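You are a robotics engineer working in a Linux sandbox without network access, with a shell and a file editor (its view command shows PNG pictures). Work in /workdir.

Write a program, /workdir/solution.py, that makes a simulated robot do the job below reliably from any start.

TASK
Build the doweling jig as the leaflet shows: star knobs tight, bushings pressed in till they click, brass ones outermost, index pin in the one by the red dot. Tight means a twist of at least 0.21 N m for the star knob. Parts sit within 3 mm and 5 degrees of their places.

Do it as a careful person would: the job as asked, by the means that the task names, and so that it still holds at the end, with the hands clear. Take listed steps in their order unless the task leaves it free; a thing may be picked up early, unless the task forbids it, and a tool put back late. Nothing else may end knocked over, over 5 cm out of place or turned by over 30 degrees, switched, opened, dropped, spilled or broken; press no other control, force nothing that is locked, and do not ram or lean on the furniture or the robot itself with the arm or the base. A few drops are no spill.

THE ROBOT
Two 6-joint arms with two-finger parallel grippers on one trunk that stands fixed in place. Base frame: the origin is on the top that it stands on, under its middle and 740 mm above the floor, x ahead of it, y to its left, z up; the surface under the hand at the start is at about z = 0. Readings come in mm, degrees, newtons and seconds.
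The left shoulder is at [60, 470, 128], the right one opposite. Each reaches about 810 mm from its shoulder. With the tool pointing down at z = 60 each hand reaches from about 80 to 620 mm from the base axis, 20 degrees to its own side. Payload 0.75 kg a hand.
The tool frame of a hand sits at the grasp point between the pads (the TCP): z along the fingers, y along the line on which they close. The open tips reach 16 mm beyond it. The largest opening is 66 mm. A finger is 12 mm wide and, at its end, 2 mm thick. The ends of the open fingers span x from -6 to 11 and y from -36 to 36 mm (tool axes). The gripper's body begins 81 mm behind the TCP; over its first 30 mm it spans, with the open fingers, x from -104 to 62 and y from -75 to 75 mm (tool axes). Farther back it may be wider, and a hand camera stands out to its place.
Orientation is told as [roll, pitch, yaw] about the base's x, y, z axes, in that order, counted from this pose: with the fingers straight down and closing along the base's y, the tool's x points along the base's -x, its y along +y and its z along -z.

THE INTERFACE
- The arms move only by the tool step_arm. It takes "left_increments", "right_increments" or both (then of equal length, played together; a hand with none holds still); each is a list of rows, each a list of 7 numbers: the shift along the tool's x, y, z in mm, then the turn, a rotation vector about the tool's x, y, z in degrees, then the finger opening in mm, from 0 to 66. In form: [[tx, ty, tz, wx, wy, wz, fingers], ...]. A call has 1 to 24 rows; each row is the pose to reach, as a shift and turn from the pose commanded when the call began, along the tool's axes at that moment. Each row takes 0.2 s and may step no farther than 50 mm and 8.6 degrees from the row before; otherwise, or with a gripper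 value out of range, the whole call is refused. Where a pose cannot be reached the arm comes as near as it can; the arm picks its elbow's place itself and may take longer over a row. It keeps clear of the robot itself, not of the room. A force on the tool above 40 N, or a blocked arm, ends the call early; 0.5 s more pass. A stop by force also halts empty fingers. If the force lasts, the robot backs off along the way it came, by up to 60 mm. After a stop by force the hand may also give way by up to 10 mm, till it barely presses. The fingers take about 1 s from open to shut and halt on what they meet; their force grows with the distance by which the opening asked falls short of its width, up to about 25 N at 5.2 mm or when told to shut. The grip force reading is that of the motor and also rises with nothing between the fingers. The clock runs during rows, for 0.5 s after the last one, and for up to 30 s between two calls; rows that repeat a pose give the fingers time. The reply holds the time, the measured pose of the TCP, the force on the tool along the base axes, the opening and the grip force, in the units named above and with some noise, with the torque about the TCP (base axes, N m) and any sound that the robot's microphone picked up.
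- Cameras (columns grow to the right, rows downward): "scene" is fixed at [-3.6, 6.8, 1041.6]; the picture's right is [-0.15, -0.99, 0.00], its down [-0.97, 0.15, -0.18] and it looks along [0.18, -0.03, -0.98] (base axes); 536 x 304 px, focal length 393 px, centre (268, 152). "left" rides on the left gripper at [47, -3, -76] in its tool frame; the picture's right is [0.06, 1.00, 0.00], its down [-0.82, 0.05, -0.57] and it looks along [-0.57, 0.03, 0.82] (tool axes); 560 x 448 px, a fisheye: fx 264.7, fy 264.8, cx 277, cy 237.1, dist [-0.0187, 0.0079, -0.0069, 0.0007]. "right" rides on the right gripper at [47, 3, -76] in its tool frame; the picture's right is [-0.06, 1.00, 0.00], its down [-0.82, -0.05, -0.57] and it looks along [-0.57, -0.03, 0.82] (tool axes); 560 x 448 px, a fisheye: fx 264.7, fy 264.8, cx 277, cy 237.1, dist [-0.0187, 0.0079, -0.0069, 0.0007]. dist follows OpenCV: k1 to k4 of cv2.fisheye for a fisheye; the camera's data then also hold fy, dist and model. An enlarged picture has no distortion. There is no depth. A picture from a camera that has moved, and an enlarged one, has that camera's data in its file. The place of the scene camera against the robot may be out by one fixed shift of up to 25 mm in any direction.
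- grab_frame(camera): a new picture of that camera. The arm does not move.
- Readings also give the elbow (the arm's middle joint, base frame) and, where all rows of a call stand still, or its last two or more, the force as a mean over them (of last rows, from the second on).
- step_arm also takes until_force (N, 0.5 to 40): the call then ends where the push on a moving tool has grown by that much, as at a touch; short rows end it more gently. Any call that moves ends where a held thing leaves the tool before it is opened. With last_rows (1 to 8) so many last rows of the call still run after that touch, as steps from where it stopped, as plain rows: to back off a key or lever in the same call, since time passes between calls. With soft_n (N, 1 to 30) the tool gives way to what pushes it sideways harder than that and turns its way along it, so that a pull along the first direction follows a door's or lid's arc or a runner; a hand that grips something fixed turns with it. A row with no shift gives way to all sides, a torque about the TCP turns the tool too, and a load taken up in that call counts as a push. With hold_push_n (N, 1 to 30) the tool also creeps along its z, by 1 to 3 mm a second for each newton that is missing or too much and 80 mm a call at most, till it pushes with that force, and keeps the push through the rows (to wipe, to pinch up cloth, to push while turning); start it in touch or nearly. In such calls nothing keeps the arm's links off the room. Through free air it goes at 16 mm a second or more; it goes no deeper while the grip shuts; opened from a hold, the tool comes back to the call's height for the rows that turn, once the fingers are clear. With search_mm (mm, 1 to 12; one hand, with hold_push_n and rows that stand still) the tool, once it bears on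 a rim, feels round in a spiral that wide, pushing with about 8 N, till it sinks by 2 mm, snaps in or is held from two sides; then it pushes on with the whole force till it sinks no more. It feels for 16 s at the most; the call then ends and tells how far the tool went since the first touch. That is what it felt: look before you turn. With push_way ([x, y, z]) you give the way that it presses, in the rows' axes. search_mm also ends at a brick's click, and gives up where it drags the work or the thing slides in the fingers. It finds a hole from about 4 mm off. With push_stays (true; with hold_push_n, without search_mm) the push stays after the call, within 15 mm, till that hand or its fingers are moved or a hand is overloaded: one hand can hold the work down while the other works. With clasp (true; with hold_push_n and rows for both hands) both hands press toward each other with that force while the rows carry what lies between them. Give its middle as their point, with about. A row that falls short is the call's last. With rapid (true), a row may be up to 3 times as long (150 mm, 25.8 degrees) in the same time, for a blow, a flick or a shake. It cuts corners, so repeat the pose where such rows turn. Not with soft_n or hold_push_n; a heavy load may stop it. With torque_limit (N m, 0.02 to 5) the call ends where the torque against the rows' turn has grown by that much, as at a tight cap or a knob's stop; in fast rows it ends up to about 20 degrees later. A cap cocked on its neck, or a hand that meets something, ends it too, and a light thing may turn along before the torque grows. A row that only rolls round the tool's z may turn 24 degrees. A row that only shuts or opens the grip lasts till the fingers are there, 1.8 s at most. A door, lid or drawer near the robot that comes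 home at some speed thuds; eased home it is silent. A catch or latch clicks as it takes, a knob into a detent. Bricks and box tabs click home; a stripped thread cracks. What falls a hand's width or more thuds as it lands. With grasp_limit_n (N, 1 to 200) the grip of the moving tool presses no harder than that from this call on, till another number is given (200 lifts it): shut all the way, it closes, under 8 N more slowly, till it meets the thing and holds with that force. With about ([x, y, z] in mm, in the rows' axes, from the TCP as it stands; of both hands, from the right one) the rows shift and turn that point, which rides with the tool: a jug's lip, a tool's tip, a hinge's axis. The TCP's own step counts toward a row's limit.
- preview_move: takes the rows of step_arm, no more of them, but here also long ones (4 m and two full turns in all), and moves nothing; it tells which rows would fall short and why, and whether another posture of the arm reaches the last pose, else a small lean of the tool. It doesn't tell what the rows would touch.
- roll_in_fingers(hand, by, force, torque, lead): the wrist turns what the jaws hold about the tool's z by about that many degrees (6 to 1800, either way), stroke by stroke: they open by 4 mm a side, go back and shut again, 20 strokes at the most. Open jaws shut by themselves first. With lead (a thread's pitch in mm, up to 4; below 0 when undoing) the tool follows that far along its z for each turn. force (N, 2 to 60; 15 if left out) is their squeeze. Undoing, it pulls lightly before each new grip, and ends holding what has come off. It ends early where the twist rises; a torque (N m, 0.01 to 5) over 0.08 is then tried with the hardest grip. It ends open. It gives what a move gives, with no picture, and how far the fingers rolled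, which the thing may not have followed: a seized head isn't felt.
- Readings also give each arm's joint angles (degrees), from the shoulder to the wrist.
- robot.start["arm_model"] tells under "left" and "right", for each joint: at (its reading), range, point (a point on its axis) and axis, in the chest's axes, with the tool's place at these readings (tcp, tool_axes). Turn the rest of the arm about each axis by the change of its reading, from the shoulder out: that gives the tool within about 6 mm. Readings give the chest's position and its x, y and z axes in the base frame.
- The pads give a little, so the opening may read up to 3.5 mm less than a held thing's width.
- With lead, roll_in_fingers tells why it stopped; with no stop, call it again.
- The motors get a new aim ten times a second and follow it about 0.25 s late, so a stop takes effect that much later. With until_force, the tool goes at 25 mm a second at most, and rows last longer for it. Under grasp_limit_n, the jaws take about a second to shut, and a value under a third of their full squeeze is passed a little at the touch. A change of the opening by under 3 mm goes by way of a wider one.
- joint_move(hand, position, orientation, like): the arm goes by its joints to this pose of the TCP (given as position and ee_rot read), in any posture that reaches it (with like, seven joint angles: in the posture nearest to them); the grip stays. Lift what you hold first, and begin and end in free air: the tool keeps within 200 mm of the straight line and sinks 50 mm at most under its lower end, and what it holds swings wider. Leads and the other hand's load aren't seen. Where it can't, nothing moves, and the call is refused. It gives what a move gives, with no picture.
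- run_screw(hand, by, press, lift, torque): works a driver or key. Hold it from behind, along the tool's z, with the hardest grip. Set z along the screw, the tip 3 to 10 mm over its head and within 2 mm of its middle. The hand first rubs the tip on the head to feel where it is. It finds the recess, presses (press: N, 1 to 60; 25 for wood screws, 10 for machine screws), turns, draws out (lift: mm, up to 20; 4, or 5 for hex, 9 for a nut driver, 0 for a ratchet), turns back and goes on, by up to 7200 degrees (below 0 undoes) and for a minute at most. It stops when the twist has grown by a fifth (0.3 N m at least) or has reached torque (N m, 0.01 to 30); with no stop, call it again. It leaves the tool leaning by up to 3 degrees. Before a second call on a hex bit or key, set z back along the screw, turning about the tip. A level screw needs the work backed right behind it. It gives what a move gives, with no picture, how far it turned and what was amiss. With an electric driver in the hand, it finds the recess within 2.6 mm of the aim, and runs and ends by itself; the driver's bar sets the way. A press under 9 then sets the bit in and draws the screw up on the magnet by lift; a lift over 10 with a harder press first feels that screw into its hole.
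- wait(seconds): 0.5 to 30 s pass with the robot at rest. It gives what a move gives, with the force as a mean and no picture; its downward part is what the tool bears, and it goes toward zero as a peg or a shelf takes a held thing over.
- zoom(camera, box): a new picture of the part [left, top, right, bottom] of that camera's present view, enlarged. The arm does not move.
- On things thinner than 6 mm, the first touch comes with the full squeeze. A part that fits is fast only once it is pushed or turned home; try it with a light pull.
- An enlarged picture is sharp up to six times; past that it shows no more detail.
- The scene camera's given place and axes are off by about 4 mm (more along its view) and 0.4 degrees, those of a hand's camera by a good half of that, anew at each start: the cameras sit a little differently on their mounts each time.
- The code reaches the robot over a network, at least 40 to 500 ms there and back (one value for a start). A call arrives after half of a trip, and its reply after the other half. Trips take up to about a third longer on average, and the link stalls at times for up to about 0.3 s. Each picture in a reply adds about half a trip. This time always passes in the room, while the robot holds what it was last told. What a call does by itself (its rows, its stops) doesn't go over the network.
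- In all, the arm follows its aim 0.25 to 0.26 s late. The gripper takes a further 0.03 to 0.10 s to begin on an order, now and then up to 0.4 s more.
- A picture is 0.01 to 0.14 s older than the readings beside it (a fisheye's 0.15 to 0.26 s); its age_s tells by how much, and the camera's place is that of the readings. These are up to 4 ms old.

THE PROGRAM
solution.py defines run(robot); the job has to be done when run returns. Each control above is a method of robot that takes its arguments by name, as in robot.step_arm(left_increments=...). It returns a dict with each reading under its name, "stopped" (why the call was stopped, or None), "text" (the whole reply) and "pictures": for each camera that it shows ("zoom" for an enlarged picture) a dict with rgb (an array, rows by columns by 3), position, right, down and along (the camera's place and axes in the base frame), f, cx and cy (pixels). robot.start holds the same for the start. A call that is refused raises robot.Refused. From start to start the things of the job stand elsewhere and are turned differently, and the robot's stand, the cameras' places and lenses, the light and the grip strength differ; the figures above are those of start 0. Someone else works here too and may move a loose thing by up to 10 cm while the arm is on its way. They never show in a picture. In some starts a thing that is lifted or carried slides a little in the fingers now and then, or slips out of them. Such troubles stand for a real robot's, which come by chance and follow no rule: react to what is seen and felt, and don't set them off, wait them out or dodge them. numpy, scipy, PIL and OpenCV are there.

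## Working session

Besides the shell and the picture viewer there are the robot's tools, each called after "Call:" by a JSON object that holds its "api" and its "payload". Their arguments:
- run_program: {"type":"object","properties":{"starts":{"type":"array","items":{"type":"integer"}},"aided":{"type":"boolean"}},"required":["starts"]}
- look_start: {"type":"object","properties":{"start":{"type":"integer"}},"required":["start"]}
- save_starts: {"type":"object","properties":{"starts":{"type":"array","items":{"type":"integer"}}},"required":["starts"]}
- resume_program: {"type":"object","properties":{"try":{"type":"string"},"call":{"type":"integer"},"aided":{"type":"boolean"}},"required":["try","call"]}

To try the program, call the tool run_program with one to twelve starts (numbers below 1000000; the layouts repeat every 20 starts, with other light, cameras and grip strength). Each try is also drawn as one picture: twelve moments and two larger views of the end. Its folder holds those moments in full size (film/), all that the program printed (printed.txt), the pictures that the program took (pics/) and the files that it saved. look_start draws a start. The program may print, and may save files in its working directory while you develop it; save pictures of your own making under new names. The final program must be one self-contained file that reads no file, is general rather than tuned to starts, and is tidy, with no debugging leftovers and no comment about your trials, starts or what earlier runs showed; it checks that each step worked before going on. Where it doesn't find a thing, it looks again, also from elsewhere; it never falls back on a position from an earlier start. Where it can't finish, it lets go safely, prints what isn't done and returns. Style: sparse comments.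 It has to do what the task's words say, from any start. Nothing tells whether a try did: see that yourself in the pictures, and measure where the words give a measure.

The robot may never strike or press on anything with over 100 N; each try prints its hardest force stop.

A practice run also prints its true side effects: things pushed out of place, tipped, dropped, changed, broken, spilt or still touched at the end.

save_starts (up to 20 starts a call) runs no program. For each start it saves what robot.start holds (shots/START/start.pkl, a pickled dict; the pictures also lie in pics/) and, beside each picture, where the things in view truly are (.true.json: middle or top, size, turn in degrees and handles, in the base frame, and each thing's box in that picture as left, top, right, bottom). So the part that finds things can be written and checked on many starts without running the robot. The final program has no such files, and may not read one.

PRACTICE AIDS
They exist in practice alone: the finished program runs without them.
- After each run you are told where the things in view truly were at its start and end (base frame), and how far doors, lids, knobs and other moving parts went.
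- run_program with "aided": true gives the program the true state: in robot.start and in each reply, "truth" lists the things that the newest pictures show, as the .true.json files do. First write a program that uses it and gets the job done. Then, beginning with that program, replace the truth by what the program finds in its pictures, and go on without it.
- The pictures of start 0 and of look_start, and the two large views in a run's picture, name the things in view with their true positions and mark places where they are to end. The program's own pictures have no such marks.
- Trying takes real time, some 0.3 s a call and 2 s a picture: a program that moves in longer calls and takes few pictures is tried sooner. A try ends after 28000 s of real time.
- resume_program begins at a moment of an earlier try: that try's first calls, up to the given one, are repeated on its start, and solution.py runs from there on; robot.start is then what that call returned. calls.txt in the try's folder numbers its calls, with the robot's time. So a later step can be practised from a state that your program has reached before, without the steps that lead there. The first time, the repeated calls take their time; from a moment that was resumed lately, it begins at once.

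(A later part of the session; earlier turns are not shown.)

```bash
cd /workdir && cat src/j_job.py
```

```text
# ---------------------------------------------------------------- the job

TRIES = 8
TIGHT, NEARLY_HOME, WIDE = 0.35, 1400, 54.0
FINGERTIP = np.array([0, 0, TIP_Z])
PLAY = {PLATE: doubt([0.3, 0.3, 0.2], [0.2, 0.1, 0.15]), WASHER: doubt(0.3, 0.5), KNOB: doubt([0.3, 0.3, 1], [0.5, 0.5, 15]),
        BUSHING: doubt([0.15, 0.15, 0.5], 0.5), PIN: doubt([0.2, 0.2, 1.5], 0.7)}


class Job(Finder):
    """The steps of the leaflet."""

    def __init__(self, robot):
        super().__init__(robot)
        self.plate.seat = pose([0, -STUD_Y, PLATE_H])
        for washer, knob, x in zip(self.washers, self.knobs, (STUD_X, -STUD_X)):
            washer.seat = pose([x, 0, PLATE_H + WASHER.height])
            knob.seat = raised(washer.seat, KNOB.height)
        for bushing, x in zip(self.steel + self.brass, STEEL_X + BRASS_X):
            bushing.seat = self.plate.seat @ pose([x, SEAT_Y, HEAD_H])
        self.pin.seat = raised(min(self.brass, key=lambda bushing: abs(bushing.seat[0, 3] - DOT_X)).seat, PIN_STANDS)

    def free_map(self, skip):
        """How far each spot of the bench lies from what stands on it."""
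        taken = self.clutter | np.any([self.room(grid(BENCH_X, BENCH_Y, z), skip) < 2 for z in (6, 18, 35)], 0)
        return 4 * ndimage.distance_transform_edt(~taken)

    def choose_site(self):
        """A pose for the fence where both hands reach the studs and the knobs can be turned."""
        sites = [flat(x, y, FENCE_H, deg) for x, y, deg in product(range(170, 340, 8), range(-104, 105, 8), range(0, 360, 10))]
        sites = np.array([self.fence.T, self.fence.T @ flat(0, 0, 0, 180)] + sites)
        outline = [(x, y, 0) for x in np.linspace(-130, 130, 14) for y in (-40, -11, 18)]
        X = np.array([(STUD_X, 0, 0), (-STUD_X, 0, 0)] + outline) @ sites[:, :3, :3].transpose(0, 2, 1) + sites[:, None, :3, 3]
        cells = [(X[..., 0] - BENCH_X[0]) / 4, (X[..., 1] - BENCH_Y[0]) / 4]
        low = ndimage.map_coordinates(self.free_map([self.fence]), cells, order=1).min(1)
        high = self.room(X[:, :2] + [0, 0, 135]).min(1)
        left, right = (np.linalg.norm((X - arm.shoulder)[..., :2], axis=2) for arm in self.arms)
        costs = (2 * lack(low, 28) + 40 * lack(low, 10) + 0.7 * lack(high, 140) + 10 * lack(high, 105)
                 + lack(540, right[:, :2].max(1)) + 10 * lack(564, right[:, :2].max(1)) + 0.1 * right[:, 2:].mean(1)
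                 + 0.5 * lack(555, left[:, :2].max(1)) + 10 * lack(600, left[:, :2].max(1)))
        costs[:2] -= 15
        k = costs.argmin()
        print("   site", k, sites[k][:2, 3], round(yaw_of(sites[k])), "cost %.0f low %.0f high %.0f left %.0f right %.0f" % (costs[k], low[k], high[k], left[k, :2].max(), right[k, :2].max()))
        return sites[k]

    def free_spot(self, arm, part):
        """A pose on the bench where the part can be put down and taken up again at ease."""
        X = grid(BENCH_X, BENCH_Y, 0)
        reach = np.linalg.norm((X - arm.shoulder)[..., :2], axis=2)
        need = np.linalg.norm(part.shape.cloud()[:, :2], axis=1).max() + 35
        costs = (5 * lack(self.free_map([part]), need) + lack(self.room(X + [0, 0, 120], [part]), 140) + lack(reach, 290)
                 + lack(480, reach) + 5 * lack(450, abs(X[..., 1])) + 0.05 * np.linalg.norm(X - part.T[:3, 3], axis=2))
        return flat(*X.reshape(-1, 3)[costs.argmin(), :2], part.kind.height, yaw_of(part.T))

    # ---- taking up and putting down

    def fetch(self, part, target):
        """The arm that holds the part in a way that serves for the target. That may take a stop on the bench."""
        if part.held:
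            arm = part.parent
            if part.kind.suits(part.local) and self.best_turn(arm, part, part.local, target)[0] < UNFIT:
                return arm
            self.put_down(arm, self.free_spot(arm, part))
        self.locate(part)
        if self.best_grasp(part, target, part.kind.lean) is None:
            spot = self.free_spot(self.nearest_arm(part.T[:3, 3]), part)
            self.put_down(self.take(part, spot, max(LEANS)), spot)
        arm = self.take(part, target, part.kind.lean)
        if not part.kind.suits(part.local):
            raise Trouble(f"the {part.name} sits badly in the fingers")
        return arm

    def seize(self, part, target, lean):
        kind, grasp = part.kind, self.best_grasp(part, target, lean)
        if grasp is None:
            part.lose()
            raise Trouble(f"no hand can take the {part.name} to its place")
        arm, grip = grasp
        if not kind.big:
            deg = np.arctan2(-grip[1, 0], grip[1, 1]) / DEG
            deg -= wrap(deg, kind.period) if kind.period else 0
            part.turn(deg)
            grip = grip @ flat(0, 0, 0, deg)

        def goal(mm=0.0):
            return raised(part.T @ inv(grip), mm)
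        planned = goal()
        self.travel(arm, goal(kind.depth + 20), kind.opening)
        if part.parent in (self.block, self.fence):
            self.sight(arm, self.jig if part.parent is self.fence else self.block)
        view = self.sight(arm, part)
        if part is self.plate:
            self.face_plate(view)
        if differ(planned, goal(), 15, 15):
            raise Trouble(f"the {part.name} lies otherwise than it seemed")
        over = arm.eased(goal(kind.depth + 6))
        arm.follow(arm.line(arm.T, over) + arm.line(over, arm.short_of(goal(), 5))[1:], 12)
        arm.aim(goal(), FINGERTIP, 0.6)
        for _ in range(2):
            if arm.T[2, 3] > goal(1)[2, 3]:
                arm.dip(goal(), FINGERTIP, touching=True)
        miss = gap(goal(), arm.T)
        if np.linalg.norm(miss[:3]) > 4:
            raise Trouble(f"the fingers did not get round the {part.name}")
        arm.fingers(0)
        if not arm.grips(kind):
            arm.fingers(kind.opening)
            part.lose()
            raise Trouble(f"the fingers missed the {part.name}")
        part.hand_to(arm, doubt([0.7, 0.7 + abs(miss[1]), 0.7], [1, 2, 2]))
        arm.held = part
        return arm

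    def take(self, part, target, lean):
        arm, part.fast = self.seize(part, target, lean), False
        arm.rise(part.kind.draw + 6, 8, rest=2)
        self.check_grip(arm)
        return arm

    def check_grip(self, arm, around=()):
        """Measures how the held part lies between the fingers."""
        part = arm.held
        part.loosen([0.15, 0.1, 0.15], [0.2, 0.5, 0.2])
        view = self.picture(arm, None if part.kind.big else np.vstack([*(ball(p, 5) for p in part.cloud()), *around]))
        if not arm.grips(part.kind) or not (self.match(view, part, SLID) or self.match(view, part, 6 * SLID)):
            self.shed(arm)
            raise Trouble(f"the {part.name} has slipped in the fingers")
        return view

    def shed(self, arm):
        """Frees the hand of its part, however that lies between the fingers."""
        part = arm.held
        if arm.grips(part.kind):
            p = self.free_spot(arm, part)[:3, 3] + (TIP_Z - part.kind.depth) * UP
            low = arm.eased(facing(p, arm.bearing(p) + arm.roll(arm.T)))
            self.travel(arm, raised(low, 45))
            arm.go(low, 5, touching=True)
        self.let_go(arm)
        part.lose()

    def let_go(self, arm):
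        part = arm.held
        part.hand_to(None, doubt([1, 1, 2], 1))
        arm.held = None
        arm.fingers(part.kind.opening)

    def put_down(self, arm, target):
        part = arm.held
        deg = self.best_turn(arm, part, part.local, target)[1]

        def goal(mm):
            return raised(target @ flat(0, 0, 0, deg) @ inv(part.local), mm)
        self.travel(arm, goal(45))
        self.check_grip(arm)
        low = part.kind.clearance(part.local)
        for mm, pace in ((low + 6, 8), (low - 2, 3)):
            arm.go(goal(mm), pace, touching=True)
            if arm.T[2, 3] > goal(mm + 6)[2, 3]:
                self.clutter |= self.footprint(part.kind, target)
                raise Trouble(f"something lies under the {part.name}")
        self.let_go(arm)
        part.rests()
        arm.rise(part.kind.depth + 25, rest=2)
        self.sight(arm, part)

    # ---- fitting

    def sight_studs(self, arm, over):
        """The held plate would hide the fence from above, so each stud is looked at from beside it."""
        aside = 80 * np.sign(over[:3, 1] @ (arm.shoulder - over[:3, 3]))
        for along in (90, -70):
            views = [arm.eased(raised(over @ pose([along, aside, 0]), mm)) for mm in (0, 40, 80)]
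            X = np.vstack([hand_cloud(OPEN), apply(arm.held.local, PLATE.shape.cloud())])
            self.travel(arm, max(views, key=lambda T: min(self.room(apply(T, X), [arm.held]).min(), 10)))
            self.sight(arm, self.fence)

    def place(self, part):
        self.locate(self.jig)
        return self.fence.T @ part.seat

    def home(self, arm, mm=0.0):
        """The tool's pose that holds its part so high above the seat."""
        return raised(self.fence.T @ arm.held.seat @ inv(arm.held.local), mm)

    def height(self, arm):
        foot = apply(arm.held.local, [0, 0, -arm.held.kind.height])
        return (apply(arm.T, foot) - apply(self.home(arm), foot))[2]

    def seated(self, part, aside, above):
        """Whether a part that no hand holds sticks in its seat, give or take so many millimetres."""
        self.locate(part)
        off = inv(self.place(part)) @ part.T
        if part.held or np.linalg.norm(off[:2, 3]) > aside or off[2, 3] > above or tilt_of(off) > 2 * aside:
            return False
        part.hand_to(self.fence, EXACT)
        return True

    def turn_seat(self, part):
        if not part.kind.big:
            part.seat = flat(*part.seat[:3, 3], yaw_of(inv(self.fence.T) @ part.T))

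    def take_seated(self, part):
        """Takes hold of a part that must not be pulled, as it could lift the jig."""
        arm, part.fast = self.seize(part, self.place(part), part.kind.lean), True
        self.turn_seat(part)
        return arm

    def enter(self, arm, deg=None):
        """Lines the held part up with its seat, turned by `deg`, and starts it in."""
        part, kind = arm.held, arm.held.kind
        if deg is None:
            deg = self.best_turn(arm, part, part.local, self.place(part))[1]
        part.seat = part.seat @ flat(0, 0, 0, deg)

        def goal(mm=0.0):
            return self.home(arm, kind.entry + mm)

        def check(around=()):
            grip, view = part.local, self.check_grip(arm, around)
            if differ(grip, part.local, 5, 5) or not kind.suits(part.local):
                raise Trouble(f"the {part.name} has slid in the fingers")
            return view
        if kind.big:
            self.sight_studs(arm, goal(24))
            self.travel(arm, arm.eased(goal(40)))
            check()
        else:
            self.travel(arm, arm.eased(goal(24)))
            self.sight(arm, self.jig)
        arm.go(arm.short_of(goal(), 7), 12, rest=2)
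        self.match(check([ball(apply(self.place(part), [0, 0, -kind.height / 2]), 24)]), self.jig)
        foot = apply(part.local, [0, 0, -kind.height])
        if differ(arm.T, arm.short_of(goal(), 7), 4, 1.5 if kind.big else 3.5) or self.height(arm) < kind.entry + 2:
            arm.go(arm.short_of(goal(), 7), 6)
        arm.aim(goal(), foot, 0.45 if kind.big else 0.3, 0.2 if kind.big else 3)
        report(arm, goal(), foot, "aimed")
        arm.dip(goal(-3.5), foot, touching=True)
        report(arm, goal(), foot, "dipped")
        if kind is KNOB:
            check()
            return
        for mm in (1.0, 1.9):
            if self.height(arm) > kind.entry - 2.2:
                arm.wiggle(goal(), foot, mm, 6 if kind.big else 3)
                report(arm, goal(), foot, "wiggled")
        if self.height(arm) > kind.entry - 2:
            self.fence.loosen([1, 1, 0], [0, 0, 0.5])
            raise Trouble(f"the {part.name} did not go in")

    def lower(self, arm):
        """Lowers a part that has started in, with a wiggle where it sticks. A small one slides the last bit by itself."""
        part, kind = arm.held, arm.held.kind
        foot, low = apply(part.local, [0, 0, -kind.height]), kind.clearance(part.local)
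        low = low if kind.big else max(low + 0.5, kind.entry - 8)
        for mm in (0, 1.2, 2.2):
            if mm:
                self.check_grip(arm)
                arm.wiggle(self.home(arm, low), foot, mm, 3)
            if kind.big:
                arm.go(self.home(arm, low - 1.2), 3.5, touching=True)
            else:
                arm.dip(self.home(arm, low), foot, touching=True)
            report(arm, self.home(arm, low), foot, "down")
            if self.height(arm) < low + (2.5 if kind.big else 3.5):
                return
        self.fence.loosen([2, 2, 0], [0, 0, 1])
        raise Trouble(f"the {part.name} sticks")

    def leave(self, arm, mm=0.0):
        """Lets a part go in its seat, which it may still be `mm` short of."""
        part = arm.held
        self.turn_seat(part)
        self.let_go(arm)
        part.put(self.fence, raised(part.seat, mm / 2), PLAY[part.kind] + doubt([0, 0, mm / 2], 0))
        self.fence.loosen([1, 1, 0], [0, 0, 0.5])
        arm.rise(part.kind.depth + 18, 8, rest=2)

    def inspect(self, part):
        """Looks, if need be from a second place, whether a part that was let go sits in its seat."""
        arm = min(self.arms, key=lambda arm: np.linalg.norm((arm.T - part.T)[:3, 3]))
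        for again in (np.linalg.norm((arm.T - part.T)[:3, 3]) > 60, True):
            if again:
                arm = self.nearest_arm(part.T[:3, 3])
                self.overlook(arm, part.cloud(), part.T[2, 3] + 75)
            if not part.kind.big:
                self.sight(arm, self.jig)
            if self.match(self.close_up(arm, part), part, NUDGED if part.kind.big else None, 0.75 if part.kind.big else 0.6):
                print("   height %.1f" % (part.local[2, 3] - part.seat[2, 3]))
                if self.seated(part, 4, 2.5):
                    return
        part.lose()
        raise Trouble(f"the {part.name} does not sit in its place")

    def lay_fence(self):
        for part in (self.fence, self.pin, *self.knobs):
            self.locate(part)
        site = self.choose_site()
        if self.fence.parent or apart(site, self.fence.T) > 1 or abs(wrap(yaw_of(inv(site) @ self.fence.T), 180)) > 1:
            self.put_down(self.fetch(self.fence, site), site)
        if abs(yaw_of(inv(site) @ self.fence.T)) > 90:
            self.fence.turn(180)

    def fit_loose(self, part):
        """Fits a part that only has to be lowered into place."""
        if not self.seated(part, 4, 2.5):
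            arm = self.fetch(part, self.place(part))
            self.enter(arm)
            self.lower(arm)
            self.leave(arm)
        self.inspect(part)

    def fit_plate(self, plate):
        """A plate that has fallen against the fence can be gripped only once the fence is out of the way."""
        self.locate(plate)
        if plate.parent is None and not self.seated(plate, 4, 2.5) and not self.best_grasp(plate, self.place(plate), PLATE.lean):
            self.lay_fence()
        self.fit_loose(plate)

    def sweep(self, arm):
        """The widest range of the wrist's roll in which the hand turns its knob freely."""
        p, rolls = self.place(arm.held)[:3, 3], np.arange(-160, 161, 10)
        X = np.array([apply(facing(p, arm.bearing(p) + roll), hand_cloud(WIDE)) for roll in rolls])
        runs, count = ndimage.label(self.room(X, [arm.held, *self.washers]).min(1) > 4)
        free = max((rolls[runs == k] for k in range(1, count + 1)), key=len, default=[0])
        if np.ptp(free) < 70:
            raise Trouble("there is no room to turn the knob")
        return free[0], free[-1]

    def fit_knob(self, knob):
        started = self.seated(knob, 12, KNOB.entry + 7)
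        arm = self.take_seated(knob) if started else self.fetch(knob, self.place(knob))
        low, high = self.sweep(arm)
        if not started:
            p, knob.turned = self.place(knob)[:3, 3], 0.0
            self.enter(arm, yaw_of(inv(self.place(knob)) @ facing(p, arm.bearing(p) + high - 4) @ knob.local))
        knob.fast = True
        self.belief.loosen(self.fence, adjoint(knob.seat) @ doubt([1.5, 1.5, 0], [0, 0, 3]) @ adjoint(knob.seat).T)
        tight = self.tighten(arm, low, high)
        if not NEARLY_HOME <= knob.turned <= 2 * NEARLY_HOME:
            self.unscrew(arm, low, high)
            raise Trouble("the star knob did not take the thread")
        self.leave(arm)
        if not tight:
            raise Trouble("the star knob is not yet tight")
        with suppress(Trouble):
            self.sight(arm, self.jig)

    def regrip(self, arm, deg):
        """Takes the knob anew, whole lobes farther round and at the height that its thread has led it to."""
        rise = lack(arm.held.turned / 360 * PITCH, KNOB.entry - 1) - self.height(arm)
        arm.anchor = arm.anchor + arm.to_go(raised(arm.T, 0.6 * rise), FINGERTIP) * SHOULDER
        arm.hover(then=WIDE, rest=2)
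        arm.spin(np.fix(deg / 60) * 60, then=0)
        print("   regrip", arm.T[:3, 3], "rise %.1f" % rise, arm.opening, "idle", round(arm.twist, 2), arm.force)
        if arm.opening < 0.75 * KNOB.width:
            raise Trouble("the fingers have lost the star knob")

    def tighten(self, arm, low, high):
        """Turns the held knob down stroke by stroke. Near the end the hand bears on it, or the jig would turn along."""
        knob, steps, bearing, arm.anchor = arm.held, 0, 0, arm.q
        while not (steps > 1 and arm.twist > TIGHT):
            roll = arm.roll(arm.T)
            if knob.turned > 2 * NEARLY_HOME or steps > 16:
                return False
            push = 10 + steps // 4 * 4 if steps or knob.turned + roll - low > NEARLY_HOME else 0
            if roll - low < 12:
                self.regrip(arm, roll - high - 5)
                bearing, steps = 0, min(steps, 1)
                continue
            if push != bearing:
                arm.hover(push=push)
                bearing = push
            if steps:
                arm.spin(3, 1.5)
                steps = steps + 1 if steps < 4 or arm.twist > 0.12 else 0
                print("   step %.2f" % arm.twist, arm.force, arm.T[:3, 3])
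            else:
                deg = min(roll - low, 299)
                if arm.spin(deg, 13 if push else 22, lead=deg / 360 * PITCH, torque_limit=0.1)["stopped"]:
                    steps, bearing = 1, 0
                print("   stroke", round(knob.turned + roll - arm.roll(arm.T)), arm.T[:3, 3], "twist %.2f" % arm.twist, arm.force)
            knob.turned += roll - arm.roll(arm.T)
        print("   tight after", round(knob.turned))
        return True

    def unscrew(self, arm, low, high):
        knob = arm.held
        knob.turned = min(knob.turned, 1.3 * NEARLY_HOME)
        while knob.turned > -200:
            if high - arm.roll(arm.T) < 12:
                self.regrip(arm, arm.roll(arm.T) - low + 5)
            stroke = min(high - arm.roll(arm.T), 299)
            arm.spin(-stroke, 15, lead=-stroke / 360 * PITCH)
            knob.turned -= stroke
        knob.turned, knob.fast = 0.0, False

    def fit_bushing(self, bushing):
        pressed, clicks = bushing.fast, self.clicks
        if self.seated(bushing, 8, 7):
            arm = self.take_seated(bushing)
        else:
            arm, pressed = self.fetch(bushing, self.place(bushing)), False
            self.enter(arm)
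        bushing.fast = True
        for push in (0, 6, 12, 20):
            if self.clicks > clicks or not arm.grips(BUSHING):
                break
            with suppress(Trouble):
                arm.go(self.home(arm, 0 if push else 3), 2 if push else 3, push=push, touching=True)
            report(arm, self.home(arm), FINGERTIP, "push %d" % push)
        print("   click", self.clicks - clicks)
        if self.clicks == clicks and not (pressed and self.height(arm) < 1):
            raise Trouble(f"the {bushing.name} did not click")
        with suppress(Trouble):
            self.leave(arm)

    # ---- the whole

    def recover(self):
        """Notes what has left the fingers and takes the hands up."""
        self.call("wait", seconds=0.5)
        for arm in self.arms:
            if arm.held and arm.held.fast:
                self.leave(arm, 6)
            if arm.held and not arm.grips(arm.held.kind):
                self.shed(arm)
            if arm.T[2, 3] < 130:
                arm.rise(30, 8)

    def persist(self, step, *arguments):
        for attempt in range(TRIES):
            try:
                if attempt:
                    self.recover()
                return step(*arguments)
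            except Trouble as trouble:
                if attempt == TRIES - 1:
                    raise
                print(f"Trying again: {trouble}.")

    def withdraw(self):
        for arm in sorted(self.arms, key=lambda arm: arm.parked):
            for _ in range(3):
                with suppress(Trouble):
                    if arm.held:
                        self.recover()
                    if arm.held:
                        self.shed(arm)
                    self.park(arm)

    def steps(self):
        fitting = [(self.fit_plate, [self.plate]), (self.fit_loose, self.washers), (self.fit_knob, self.knobs),
                   (self.fit_bushing, self.steel + self.brass), (self.fit_loose, [self.pin])]
        return ([("looking round", self.survey), ("fence", self.lay_fence)]
                + [(part.name, fit, part) for fit, parts in fitting for part in parts])


def run(robot):
    job = Job(robot)
    steps = job.steps()
    try:
        while steps:
            job.persist(*steps[0][1:])
            steps.pop(0)
        print("The jig is built.")
    except Trouble as trouble:
        print(f"Stopped: {trouble}. Not done: {', '.join(step[0] for step in steps)}.")
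    job.withdraw()
```

```bash
cd /workdir && cat src/e_arm.py src/f_cell.py src/h_move.py
```

```text
# ---------------------------------------------------------------- arms

JOINTS, SHOULDER, WRIST = [0, 1, 3, 4, 5, 6], np.array([0, 1, 0, 0, 0, 0]), np.array([0, 0, 0, 1, 1, 1])
UPPER_ARM, FOREARM, HAND = 305.9, 300.0, 199.8
JOINT_STIFFNESS = np.array([8.0, 8.0, 8.0, 3.0, 3.0, 3.0]) / DEG
SCATTER = np.diag(np.array([0.18, 0.45, 0.4, 0.15, 0.27, 0.25]) * DEG) ** 2


class Trouble(Exception):
    """A step that did not go as it should."""


def facing(p, heading):
    return pose(p, yawed(heading) @ TOOL_DOWN)


def lean_and_heading(T):
    lean = align(-UP, T[:3, 2])
    return turn_of(lean), yaw_of(lean.T @ T[:3, :3] @ TOOL_DOWN)


class Arm:
    """One arm: where its tool truly is, and moves that allow for the joints' friction."""

    def __init__(self, cell, side):
        self.cell, self.belief, self.side = cell, cell.belief, side
        start = cell.robot.start
        model = start["arm_model"][side]
        chest = pose(start["chest position"], np.array(start["chest axes"]).T)
        self.zero = np.array(model["at"])[JOINTS] * DEG
        self.range = np.array(model["range"])[JOINTS] * DEG
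        self.points = apply(chest, np.array(model["point"])[JOINTS])
        self.axes = unit(np.array(model["axis"])[JOINTS] @ chest[:3, :3].T)
        U, _, Vt = np.linalg.svd(np.array(model["tool_axes"]).T)
        self.tip = chest @ pose(model["tcp"], U @ Vt)
        self.shoulder = self.points[1]
        self.fisheye = View(start["pictures"][side])
        self.mount = inv(self.stated(start)) @ self.fisheye.stated
        knuckles = np.vstack([self.fisheye.rgb[280:330, u:u + 40].reshape(-1, 3) for u in (20, 500)]).mean(0) + 1
        self.white = knuckles / knuckles.mean()
        self.belief.set((side, "base"), pose(self.shoulder), doubt([8, 6, 3], [0.4, 0.4, 0.01]))
        self.belief.set((side, "joints"), np.zeros(6), np.diag(np.array([1, 0.5, 0.5, 2.7, 2.7, 2.7]) * DEG) ** 2)
        self.belief.set((side, "mount"), self.mount, doubt([2, 2, 3], 0.3))
        self.belief.set((side, "flex"), np.eye(4), doubt(0.4, 0.08))
        self.q, self.anchor, self.asked = self.zero, self.zero, OPEN
        self.held, self.parked, self.missed = None, False, []
        self.read(start)
        self.forget_command()

    def chain(self, q):
        """The tool's pose for these joint angles, and its Jacobian in the tool's axes."""
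        T, points, axes = np.eye(4), [], []
        for p, a, angle in zip(self.points, self.axes, q - self.zero):
            points.append(apply(T, p))
            axes.append(T[:3, :3] @ a)
            R = turn(a * angle)
            T = T @ pose(p - R @ p, R)
        T, axes = T @ self.tip, np.array(axes)
        return T, np.hstack([np.cross(axes, T[:3, 3] - points) @ T[:3, :3], axes @ T[:3, :3]]).T

    def solve(self, T, q):
        for _ in range(25):
            now, J = self.chain(q)
            step = np.linalg.solve(J, gap(now, T))
            q = q + step * min(1, 0.3 / max(abs(step).max(), 1e-9))
            if abs(step).max() < 1e-4:
                return q
        raise Trouble(f"the {self.side} arm cannot reach {T[:3, 3].round()}")

    def stated(self, reply):
        R = Rotation.from_euler("xyz", reply[self.side + "_ee_rot"], degrees=True).as_matrix()
        return pose(reply[self.side + "_position"], R @ TOOL_DOWN)

    def read(self, reply):
        stated = self.stated(reply)
        self.opening = reply[self.side + "_gripper_width"]
        self.force = np.array(reply[self.side + "_contact_force"])
        self.twist = abs(reply[self.side + "_moment"] @ stated[:3, 2])
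        way = gap(self.chain(self.q)[0], stated)
        kept = np.exp(-np.linalg.norm(way[:3]) / 250 - np.linalg.norm(way[3:]) / (80 * DEG))
        self.belief.fade((self.side, "flex"), kept, doubt(0.4, 0.08))
        self.belief.set((self.side, "noise"), np.eye(4), doubt(0.12, 0.05))
        self.q = self.solve(stated, np.array(reply[self.side + "_joint angles"])[JOINTS] * DEG)

    def frame(self, q=None):
        belief, side = self.belief, self.side
        T, J = self.chain((self.q if q is None else q) + belief.value[side, "joints"])
        links = Frame(pose(-self.shoulder) @ T, J @ belief.pick((side, "joints")))
        return belief.frame((side, "base")) @ links @ belief.frame((side, "flex")) @ belief.frame((side, "noise"))

    @property
    def T(self):
        return self.frame().T

    def camera(self, q=None):
        return self.frame(q) @ self.belief.frame((self.side, "mount"))

    def joints_for(self, T, near):
        value, side = self.belief.value, self.side
        links = pose(self.shoulder) @ inv(value[side, "base"]) @ T @ inv(value[side, "flex"])
        return self.solve(links, near + value[side, "joints"]) - value[side, "joints"]

    def dead_band(self, q):
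        """The middle and half the width of the range in which each joint's command leaves it stuck."""
        reach = np.linalg.norm((self.chain(q)[0][:3, 3] - self.shoulder)[:2])
        load = reach / 500 * bool(self.held and self.held.kind.big)
        low = -np.array([0.12, np.clip(reach / 232 - 0.12, 0.75, 2.3) + 0.4 * load, 0.92, 0.1, 0.14 + 0.15 * load, 0.17])
        high = np.array([0.12, -0.17 - 0.27 * load, -0.04, 0.1, 0.14 + 0.1 * load, 0.17])
        return (high + low) / 2 * DEG, (high - low) / 2 * DEG

    def forget_command(self):
        self.command = self.q + self.dead_band(self.q)[0]
        self.vague = np.diag(np.array([0.2, 0.4, 0.4, 0.2, 0.4, 1.0]) * DEG) ** 2

    def send(self, rows, command, options):
        """Rows count from the robot's last command, which is known only by how the joints followed."""
        reply = self.cell.call("step_arm", **{self.side + "_increments": np.array(rows).tolist()}, **options)
        (A, before), (B, after) = self.chain(self.command), self.chain(command)
        carry = np.linalg.solve(after, adjoint(inv(B) @ A) @ before)
        self.command, self.vague = command, carry @ self.vague @ carry.T + (0.01 * DEG) ** 2 * np.eye(6)
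        if reply["stopped"] or "out of reach" in reply["text"]:
            self.forget_command()
        return reply

    def bearing(self, p):
        return np.arctan2(p[1] - self.shoulder[1], p[0] - self.shoulder[0]) / DEG

    def roll(self, T):
        return wrap(lean_and_heading(T)[1] - self.bearing(T[:3, 3]))

    def posture(self, T):
        """The elbow's place, the wrist's distance from the shoulder, and the wrist's bend and roll."""
        wrist = apply(T, [0, 0, -HAND]) - self.shoulder
        far = np.linalg.norm(wrist)
        rise = np.arcsin(wrist[2] / far) + np.arccos(min((UPPER_ARM ** 2 + far ** 2 - FOREARM ** 2) / (2 * UPPER_ARM * far), 1))
        elbow = UPPER_ARM * (np.cos(rise) * unit(wrist * [1, 1, 0]) + np.sin(rise) * UP)
        x, y, z = unit(wrist - elbow) @ T[:3, :3]
        return elbow + self.shoulder, far, np.arccos(z) / DEG, np.arctan2(y, -x) / DEG

    def slack(self, T):
        """How far the pose keeps from the limits of the arm, and the elbow from the wall."""
        elbow, far, bend, _ = self.posture(T)
        return min(596 - far, far - 150, 3 * (120 - bend), 3 * (bend - 15), elbow[1] - self.cell.wall - 62)

    def eased(self, T):
        """T, leant toward or away from the shoulder as far as these limits ask."""
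        axis = np.cross(unit((T[:3, 3] - self.shoulder) * [1, 1, 0]), UP)
        leant = (pose(T[:3, 3], turn(axis * deg * DEG) @ T[:3, :3]) for deg in sorted(range(-45, 46), key=abs))
        return next((other for other in leant if self.slack(other) >= 0), T)

    def line(self, A, B, step=15.0):
        """Poses from A to B that turn the way the wrist can."""
        a, b = (np.r_[T[:3, 3], lean_and_heading(T)[0] / DEG, self.bearing(T[:3, 3]) + self.roll(T)] for T in (A, B))
        n = int(max(np.linalg.norm((b - a)[:3]), 3 * np.linalg.norm((b - a)[3:])) / step) + 2
        return [pose(x[:3], turn(x[3:6] * DEG) @ yawed(x[6]) @ TOOL_DOWN) for x in np.linspace(a, b, n)]

    def play(self, joints, opening=None, then=None, push=0.0, touching=False, rest=1, driven=True, **options):
        """One call through these joint angles, after which the fingers may go to `then`. `push` (N) bears down
        without bending the wrist away. Joints that are `driven` are led by as much as their friction asks."""
        self.asked = self.asked if opening is None else opening
        joints, origin, rows, way = np.array([self.q, *joints]), inv(self.chain(self.command)[0]), [], np.zeros(6)
        for k, q in enumerate(joints[1:], 1):
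            change = q - joints[k - 1]
            change = np.where(abs(change) > 0.04 * DEG, change, joints[-1] - joints[k - 1])
            way = np.where(abs(change) > 0.06 * DEG, np.sign(change), way) * driven
            (T, J), (middle, half) = self.chain(q), self.dead_band(q)
            bear = J[:3].T @ -T[2, :3] * push / 1000 / JOINT_STIFFNESS
            lag = middle + half * np.where(way, way, np.sign(bear) * (abs(bear) > 0.05 * DEG))
            step = gap(np.eye(4), origin @ self.chain(q + lag + bear)[0])
            rows.append([*step[:3], *step[3:] / DEG, self.asked])
        self.asked = self.asked if then is None else then
        reply = self.send(rows + [[*rows[-1][:6], self.asked]] * rest, q + lag + bear, options)
        moved = (way != 0) & (np.ptp(joints, axis=0) > 0.4 * DEG)
        if moved.any() and not (touching or push or reply["stopped"]):
            gain = self.vague[:, moved] @ np.linalg.inv((self.vague + SCATTER)[moved][:, moved])
            self.command = self.command + gain @ (self.q + lag - self.command)[moved]
            self.vague = self.vague - gain @ self.vague[moved]
        return reply

    def follow(self, path, pace=36.0, **options):
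        """Along a path at `pace` mm a row at the most, easing in and out."""
        steps = np.array([gap(A, B) for A, B in zip(path, path[1:])])
        rows = np.maximum(np.linalg.norm(steps[:, :3], axis=1) / pace, np.linalg.norm(steps[:, 3:], axis=1) / (7 * DEG))
        marks = np.r_[0, np.cumsum(rows + 1e-9)]
        calls = int(marks[-1] / 19.5) + 1
        for begin in np.arange(calls) * marks[-1] / calls:
            n = int(np.ceil(marks[-1] / calls + min(2, 2 * marks[-1])))
            speed = np.minimum(1, np.minimum(np.arange(1, n + 1), np.arange(n, 0, -1)) / 3)
            joints = [self.q]
            for x in np.interp(begin + np.cumsum(speed) / speed.sum() * marks[-1] / calls, marks, range(len(path))):
                i = min(int(x), len(steps) - 1)
                joints.append(self.joints_for(path[i] @ nudge(steps[i] * (x - i)), joints[-1]))
            reply = self.play(joints[1:], **options)
            if reply["stopped"]:
                raise Trouble(f"the {self.side} arm {reply['stopped']}")

    def go(self, T, pace=36.0, **options):
        self.follow(self.line(self.T, T), pace, **options)

    def rise(self, mm, pace=12.0, **options):
        self.go(self.eased(raised(self.T, mm)), pace, **options)

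    def short_of(self, T, mm):
        """The pose from which the shoulder alone lowers the tool onto T."""
        axis = np.cross(UP, unit((T[:3, 3] - self.shoulder) * [1, 1, 0]))
        R = turn(-axis * mm / np.linalg.norm((T[:3, 3] - self.shoulder)[:2]))
        return pose(self.shoulder - R @ self.shoulder, R) @ T

    def to_go(self, T, tip):
        """The turns of shoulder and wrist that bring a point of the tool to where it lies at T."""
        joints = [1, 3, 4, 5]
        J = (adjoint(pose(-np.asarray(tip, float))) @ self.chain(self.q)[1])[[0, 1, 2, 5]][:, joints]
        change = np.zeros(6)
        change[joints] = np.linalg.solve(J, gap(self.T @ pose(tip), T @ pose(tip))[[0, 1, 2, 5]])
        return change

    def aim(self, T, tip, mm=0.35, deg=3.0, tries=5):
        """Sets the wrist so that the shoulder alone leads to T. The joints stick, so small turns take a run-up."""
        for attempt in range(tries + 1):
            change = self.to_go(T, tip) * WRIST
            change *= abs(change) > np.r_[np.full(5, mm / (HAND + tip[2])), deg * DEG]
            if not change.any() or attempt == tries:
                return not change.any()
            q, back = self.q, np.sign(change) * np.maximum(0.7 * DEG - abs(change), 0)
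            self.play([q - back] * 2 * bool(back.any()) + [q + (change - back) / 2, q + change])
            # A joint that should have stood still shows by creeping where its command lies.
            crept = (self.q - q) * (1 - WRIST)
            self.command = self.command + 0.7 * (abs(crept) > 0.15 * DEG) * (crept + np.sign(crept) * self.dead_band(q)[1])

    def dip(self, T, tip, **options):
        change = self.to_go(T, tip) * SHOULDER
        n = int(abs(change[1]) / (0.25 * DEG)) + 1
        return self.play([self.q + change * k / n for k in range(1, n + 1)][-20:], **options)

    def wiggle(self, T, tip, mm, push):
        """Feels round T in a spiral, bearing down."""
        spiral = [pose(mm * min(k / 14, 1) * yawed(k * 45)[0]) @ T for k in range(1, 22)]
        self.play([self.q + self.to_go(step, tip) * WRIST for step in spiral + [T]], push=push)

    def spin(self, deg, rate=24.0, lead=0.0, then=None, **options):
        """Rolls the last joint alone, clockwise as seen from above."""
        rows = [[0, 0, lead * share, 0, 0, deg * share, self.asked]
                for share in np.linspace(0, 1, int(np.ceil(abs(deg) / rate)) + 1)[1:]]
        self.asked = self.asked if then is None else then
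        command = self.command + np.eye(6)[5] * deg * DEG * self.chain(self.q)[1][5, 5]
        command = self.solve(self.chain(command)[0] @ pose([0, 0, lead]), command)
        return self.send(rows + rows[-1:] + [[*rows[-1][:6], self.asked]] * 2 * (then is not None), command, options)

    def hover(self, **options):
        """Back to the anchor with all joints but the last. While that one turns, the others hardly stick."""
        self.play([np.r_[self.anchor[:5], self.q[5]]], driven=False, **options)

    def fingers(self, opening):
        self.play([self.q], then=opening, rest=2)

    def grips(self, kind):
        return -3.5 < self.opening - kind.width < 4.5


# ---------------------------------------------------------------- the cell

NUDGED = doubt([4, 4, 0.05], [0.02, 0.02, 3])
SLID = doubt([2.5, 0.4, 2.5], [1.5, 7, 3])
EXACT, FAIR, ROUGH = doubt(0.1, 0.03), doubt(0.5, 0.15), doubt(1.5, 0.4)


class Cell:
    """The robot, its cameras and the parts."""

    def __init__(self, robot):
        self.robot, self.belief, self.parts = robot, Belief(), []
        self.left, self.right = self.arms = [Arm(self, side) for side in ("left", "right")]
        self.fixtures = [(POLE, np.eye(4))] + [(ARM_BASE, flat(*arm.shoulder[:2], 0)) for arm in self.arms]
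        self.wall, self.clicks = self.right.shoulder[1] - 85, 0

    def add(self, kind, name=None):
        self.parts.append(Part(self.belief, kind, name or kind.name))
        return self.parts[-1]

    def solids(self, skip=()):
        return self.fixtures + [(part.shape, part.T) for part in self.parts if part.placed and part not in skip]

    def call(self, name, **arguments):
        try:
            reply = getattr(self.robot, name)(**arguments)
        except self.robot.Refused as refusal:
            raise Trouble(f"{name} was refused: {refusal}") from refusal
        if "left_position" in reply:
            for arm in self.arms:
                arm.read(reply)
            heard = reply["text"].partition("heard:")[2].partition("\n")[0]
            self.clicks += "snap" in heard or "click" in heard
        return reply

    def picture(self, arm, around=None):
        """A picture from a hand: the whole view, or one enlarged to hold these points."""
        if around is None:
            view = View(self.call("grab_frame", camera=arm.side)["pictures"][arm.side])
        else:
            lens = arm.fisheye
            uv = lens.project(apply(inv(arm.camera().T), around))
            half = np.clip(np.ptp(uv, axis=0).max() / 2 + 12, 48, 200)
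            middle = np.clip((uv.min(0) + uv.max(0)) / 2, half, np.array([lens.w, lens.h]) - half)
            box = [int(x) for x in (*(middle - half), *(middle + half))]
            view = View(self.call("zoom", camera=arm.side, box=box)["pictures"]["zoom"])
        view.arm, view.q, view.white = arm, arm.q, arm.white
        view.opening = arm.opening + (1.5 if arm.held else 0)
        return view

    def screen(self, view, skip=(), slack=-0.3):
        """A test for points, in the camera's frame, that the fingers or other things cover."""
        camera, mount = view.arm.camera(view.q).T, self.belief.value[view.arm.side, "mount"]
        others = [(shape, inv(T) @ camera) for shape, T in self.solids(skip)]

        def hidden(X):
            covered = behind_fingers(mount[:3, 3], apply(mount, X), view.opening)
            for shape, T in others:
                covered |= shape.hides(T[:3, 3], apply(T, X), slack)
            return covered
        return hidden

    def take_in(self, view, part, fit, noise=EXACT):
        self.belief.observe(lambda: view.arm.camera(view.q).inverse() @ part.frame(), fit.T, fit.H, fit.b, noise)

    def match(self, view, part, upset=None, least=0.5, noise=EXACT):
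        """Refines a part's pose, allowing for an `upset` of it. False: it isn't there; None: it is out of view."""
        guess, hidden = view.arm.camera(view.q).inverse() @ part.frame(), self.screen(view, [part])
        cov = self.belief.cov(guess) + doubt(0.23, 0.04) + noise
        fit = best_fit(view, part.shape, guess.T, cov, hidden)
        if fit is None:
            return None
        if upset is not None and (fit.quality < 0.88 or fit.surprise > 15):
            moves = guess.J[:, self.belief.rows[part.root]]
            other = best_fit(view, part.shape, guess.T, cov + moves @ upset @ moves.T, hidden)
            if other.bears_out(least) and other.merit > fit.merit + 0.05:
                self.belief.loosen(part.root, upset)
                fit = other
        if fit.bears_out(least):
            self.take_in(view, part, fit, noise)
        return fit.bears_out(least)

    def trial(self, view, kind, guess, noise, aimed=50.0, skip=()):
        """Fits a shape at a guessed frame whose bearing in this view is good to `aimed` mm."""
        seen = view.arm.camera(view.q).inverse() @ guess
        cov = self.belief.cov(seen) + noise
        ray, H = unit(inv(seen.T)[:3, 3]), np.zeros((6, 6))
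        H[:3, :3] = (np.eye(3) - np.outer(ray, ray)) / aimed ** 2
        return best_fit(view, kind.shape, seen.T, cov, self.screen(view, skip), np.linalg.inv(np.linalg.inv(cov) + H))

    def find_fingers(self, view):
        """Learns from the fingertips how the camera sits on its hand."""
        def predict():
            return self.belief.frame((view.arm.side, "mount")).inverse()
        guess = predict()
        fit = best_fit(view, finger_shape(view.opening), guess.T, self.belief.cov(guess) + doubt(0.2, 0.05),
                       lambda X: np.zeros(len(X), bool))
        if fit is not None and fit.bears_out(0.5):
            self.belief.observe(predict, fit.T, fit.H, fit.b, doubt(0.25, 0.3))


# ---------------------------------------------------------------- moving about

CRUISE, FAR_EDGE = 84.0, 600.0
OPEN_SPOTS = list(product((210.0, 290.0), (0.0, -130.0, 130.0, -250.0, 250.0)))
LEANS = (0, 10, -10, 20, -20, 30, -30, 45, -45)
UNFIT = 90.0


class Mover(Cell):
    """Chooses poses and ways that keep the hands clear of things."""

    def room(self, X, skip=()):
        """How far each point keeps from the things and the walls."""
        room = np.minimum(X[..., 1] - self.wall, FAR_EDGE - X[..., 0])
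        for shape, T in self.solids(skip):
            room = np.minimum(room, shape.distance(apply(inv(T), X)))
        return room

    def costs(self, arm, poses, opening, skip=()):
        """How awkward these poses of the hand are; from UNFIT on they won't do."""
        hand = hand_cloud(opening)
        X = np.array([apply(T, hand) for T in poses])
        room = np.minimum(self.room(X, skip), 4 * X[..., 2] + 4).min(1)
        slack = np.array([arm.slack(T) for T in poses])
        roll = np.array([max(abs(arm.roll(T)), abs(arm.posture(T)[3])) for T in poses])
        lean = np.array([180 - tilt_of(T) for T in poses])
        forearm = np.array([np.linspace(arm.posture(T)[0], apply(T, [0, 0, -HAND]), 9) for T in poses])
        missed = [sum(25 if differ(T, other, 70, 40) else 75 for other in arm.missed if apart(T, other) < 40) for T in poses]
        return (2.5 * lack(room, 9) + 0.3 * lack(slack, 20) + 0.02 * roll + 0.5 * lean + missed
                + 100 * ((room < 1) | (slack < 0) | (roll > 164) | (lean > 62) | (POLE.distance(forearm).min(1) < 50)))

    def travel(self, arm, goal, opening=None):
        self.park(self.left if arm is self.right else self.right)
        self.cross(arm, goal, opening)

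    def park(self, arm):
        if not arm.parked:
            self.cross(arm, facing([310, np.sign(arm.shoulder[1]) * 410, 215], 0))
        arm.parked = True

    def cross(self, arm, goal, opening=None):
        """Up, across and down to the goal."""
        X, start, arm.parked = hand_cloud(max(arm.asked, opening or 0)), arm.T, False
        if arm.held:
            X = np.vstack([X, apply(arm.held.local, arm.held.shape.cloud())])
        a, b = (arm.eased(raised(T, lack(apply(T, X)[:, 2].min(), CRUISE))) for T in (start, goal))
        routes = [[start, goal]] * bool(apart(start, goal) < 70) + [[start, a, b, goal]]
        for spot in sorted(OPEN_SPOTS, key=lambda p: apart(flat(*p, 0), a) + apart(flat(*p, 0), b)):
            p = [*spot, max(a[2, 3], b[2, 3])]
            routes.append([start, a, *(facing(p, arm.bearing(p) + arm.roll(T)) for T in (a, b)), b, goal])
        best = None
        for route in routes:
            path = [start] + [arm.eased(T) for A, B in pairwise(route) for T in arm.line(A, B)[1:]]
            room = self.room(np.array([apply(T, X) for T in path]), [arm.held]).min(1)
            squeeze = lack(room.min(), min(room[0] - 2, room[-1] - 2, 12))
            if best is None or squeeze < best[0] - 1:
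                best = squeeze, path
            if not squeeze:
                break
        arm.follow(best[1], opening=opening, rest=2)
        if np.linalg.norm(gap(arm.T, best[1][-1])[:3]) > 12:
            arm.missed.append(goal)
            raise Trouble(f"the {arm.side} arm fell short of {goal[:3, 3].round()}")

    def overlook(self, arm, X, z):
        """Takes the hand to about this height, where its camera sees the points well."""
        middle, poses, extra = X.mean(0), [], []
        inward = unit([250 - middle[0], 0.5 * arm.shoulder[1] - middle[1], 0])
        for shift, roll in product((0, 50, 110), range(-135, 136, 45)):
            p = np.array([*middle[:2], z]) + shift * inward
            heading = arm.bearing(p) + roll
            poses.append(arm.eased(facing(p + 20 * yawed(heading)[:, 0], heading)))
            seen = apply(inv(poses[-1]), X)
            shown = arm.fisheye.shows(arm.fisheye.project(apply(inv(arm.mount), seen)), 12)
            shown &= ~behind_fingers(arm.mount[:3, 3], seen, arm.opening if arm.held else OPEN)
            extra.append(0.15 * shift + 60 * (1 - shown.mean()) + 0.02 * abs(roll - arm.roll(arm.T)))
        costs = self.costs(arm, poses, OPEN, [arm.held]) + extra
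        self.travel(arm, poses[costs.argmin()], None if arm.held else OPEN)

    def nearest_arm(self, p):
        holding = [arm for arm in self.arms if arm.held and np.linalg.norm((p - arm.shoulder)[:2]) < 640]
        return min(holding or self.arms, key=lambda arm: np.linalg.norm(p - arm.shoulder))

    def best_turn(self, arm, part, grip, target):
        """The cost and the turn about its own axis with which a part, gripped so, is best set at the target."""
        turns = range(0, 360, part.kind.period if part.kind.big else 15)
        poses = [target @ flat(0, 0, part.kind.clearance(grip) + 0.5, deg) @ inv(grip) for deg in turns]
        costs = self.costs(arm, poses, part.kind.opening, [part])
        return costs.min(), turns[costs.argmin()]

    def best_grasp(self, part, target, most):
        """The arm and the grip, leaning by `most` at the most, that serve best to take a part to the target, or None."""
        kind, T, options = part.kind, part.T, []
        level, tips = np.arctan2(T[2, 1], T[2, 0]) / DEG * (tilt_of(T) > 40), hand_cloud(kind.opening)[:12]
        for arm, lean in product(self.arms, (lean for lean in LEANS if abs(lean) <= most)):
            if np.linalg.norm((T[:3, 3] - arm.shoulder)[:2]) > 720 or any(cost < abs(lean) for cost, *_ in options):
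                continue
            turns = level + np.arange(0, 360, min(kind.period, 180) or 15)
            poses = [T @ flat(0, 0, 0, deg) @ inv(kind.grip(lean)) for deg in turns]
            X = np.array([apply(P, tips) for P in poses])
            lifts = np.minimum(lack(np.minimum(self.room(X, [part]), X[..., 2]).min(1), 1.3), 4)
            poses = [raised(P, mm) for P, mm in zip(poses, lifts)]
            costs = self.costs(arm, poses, kind.opening, [part]) + [40 * abs(P[2, 1]) * (not kind.big) for P in poses]
            for k in np.argsort(costs)[:1 + kind.big]:
                grip = inv(poses[k]) @ T
                onward = self.best_turn(arm, part, grip, target)[0] if costs[k] < UNFIT else UNFIT
                if onward < UNFIT:
                    options.append((costs[k] + onward, arm, grip))
        return min(options, key=lambda option: option[0])[1:] if options else None
```

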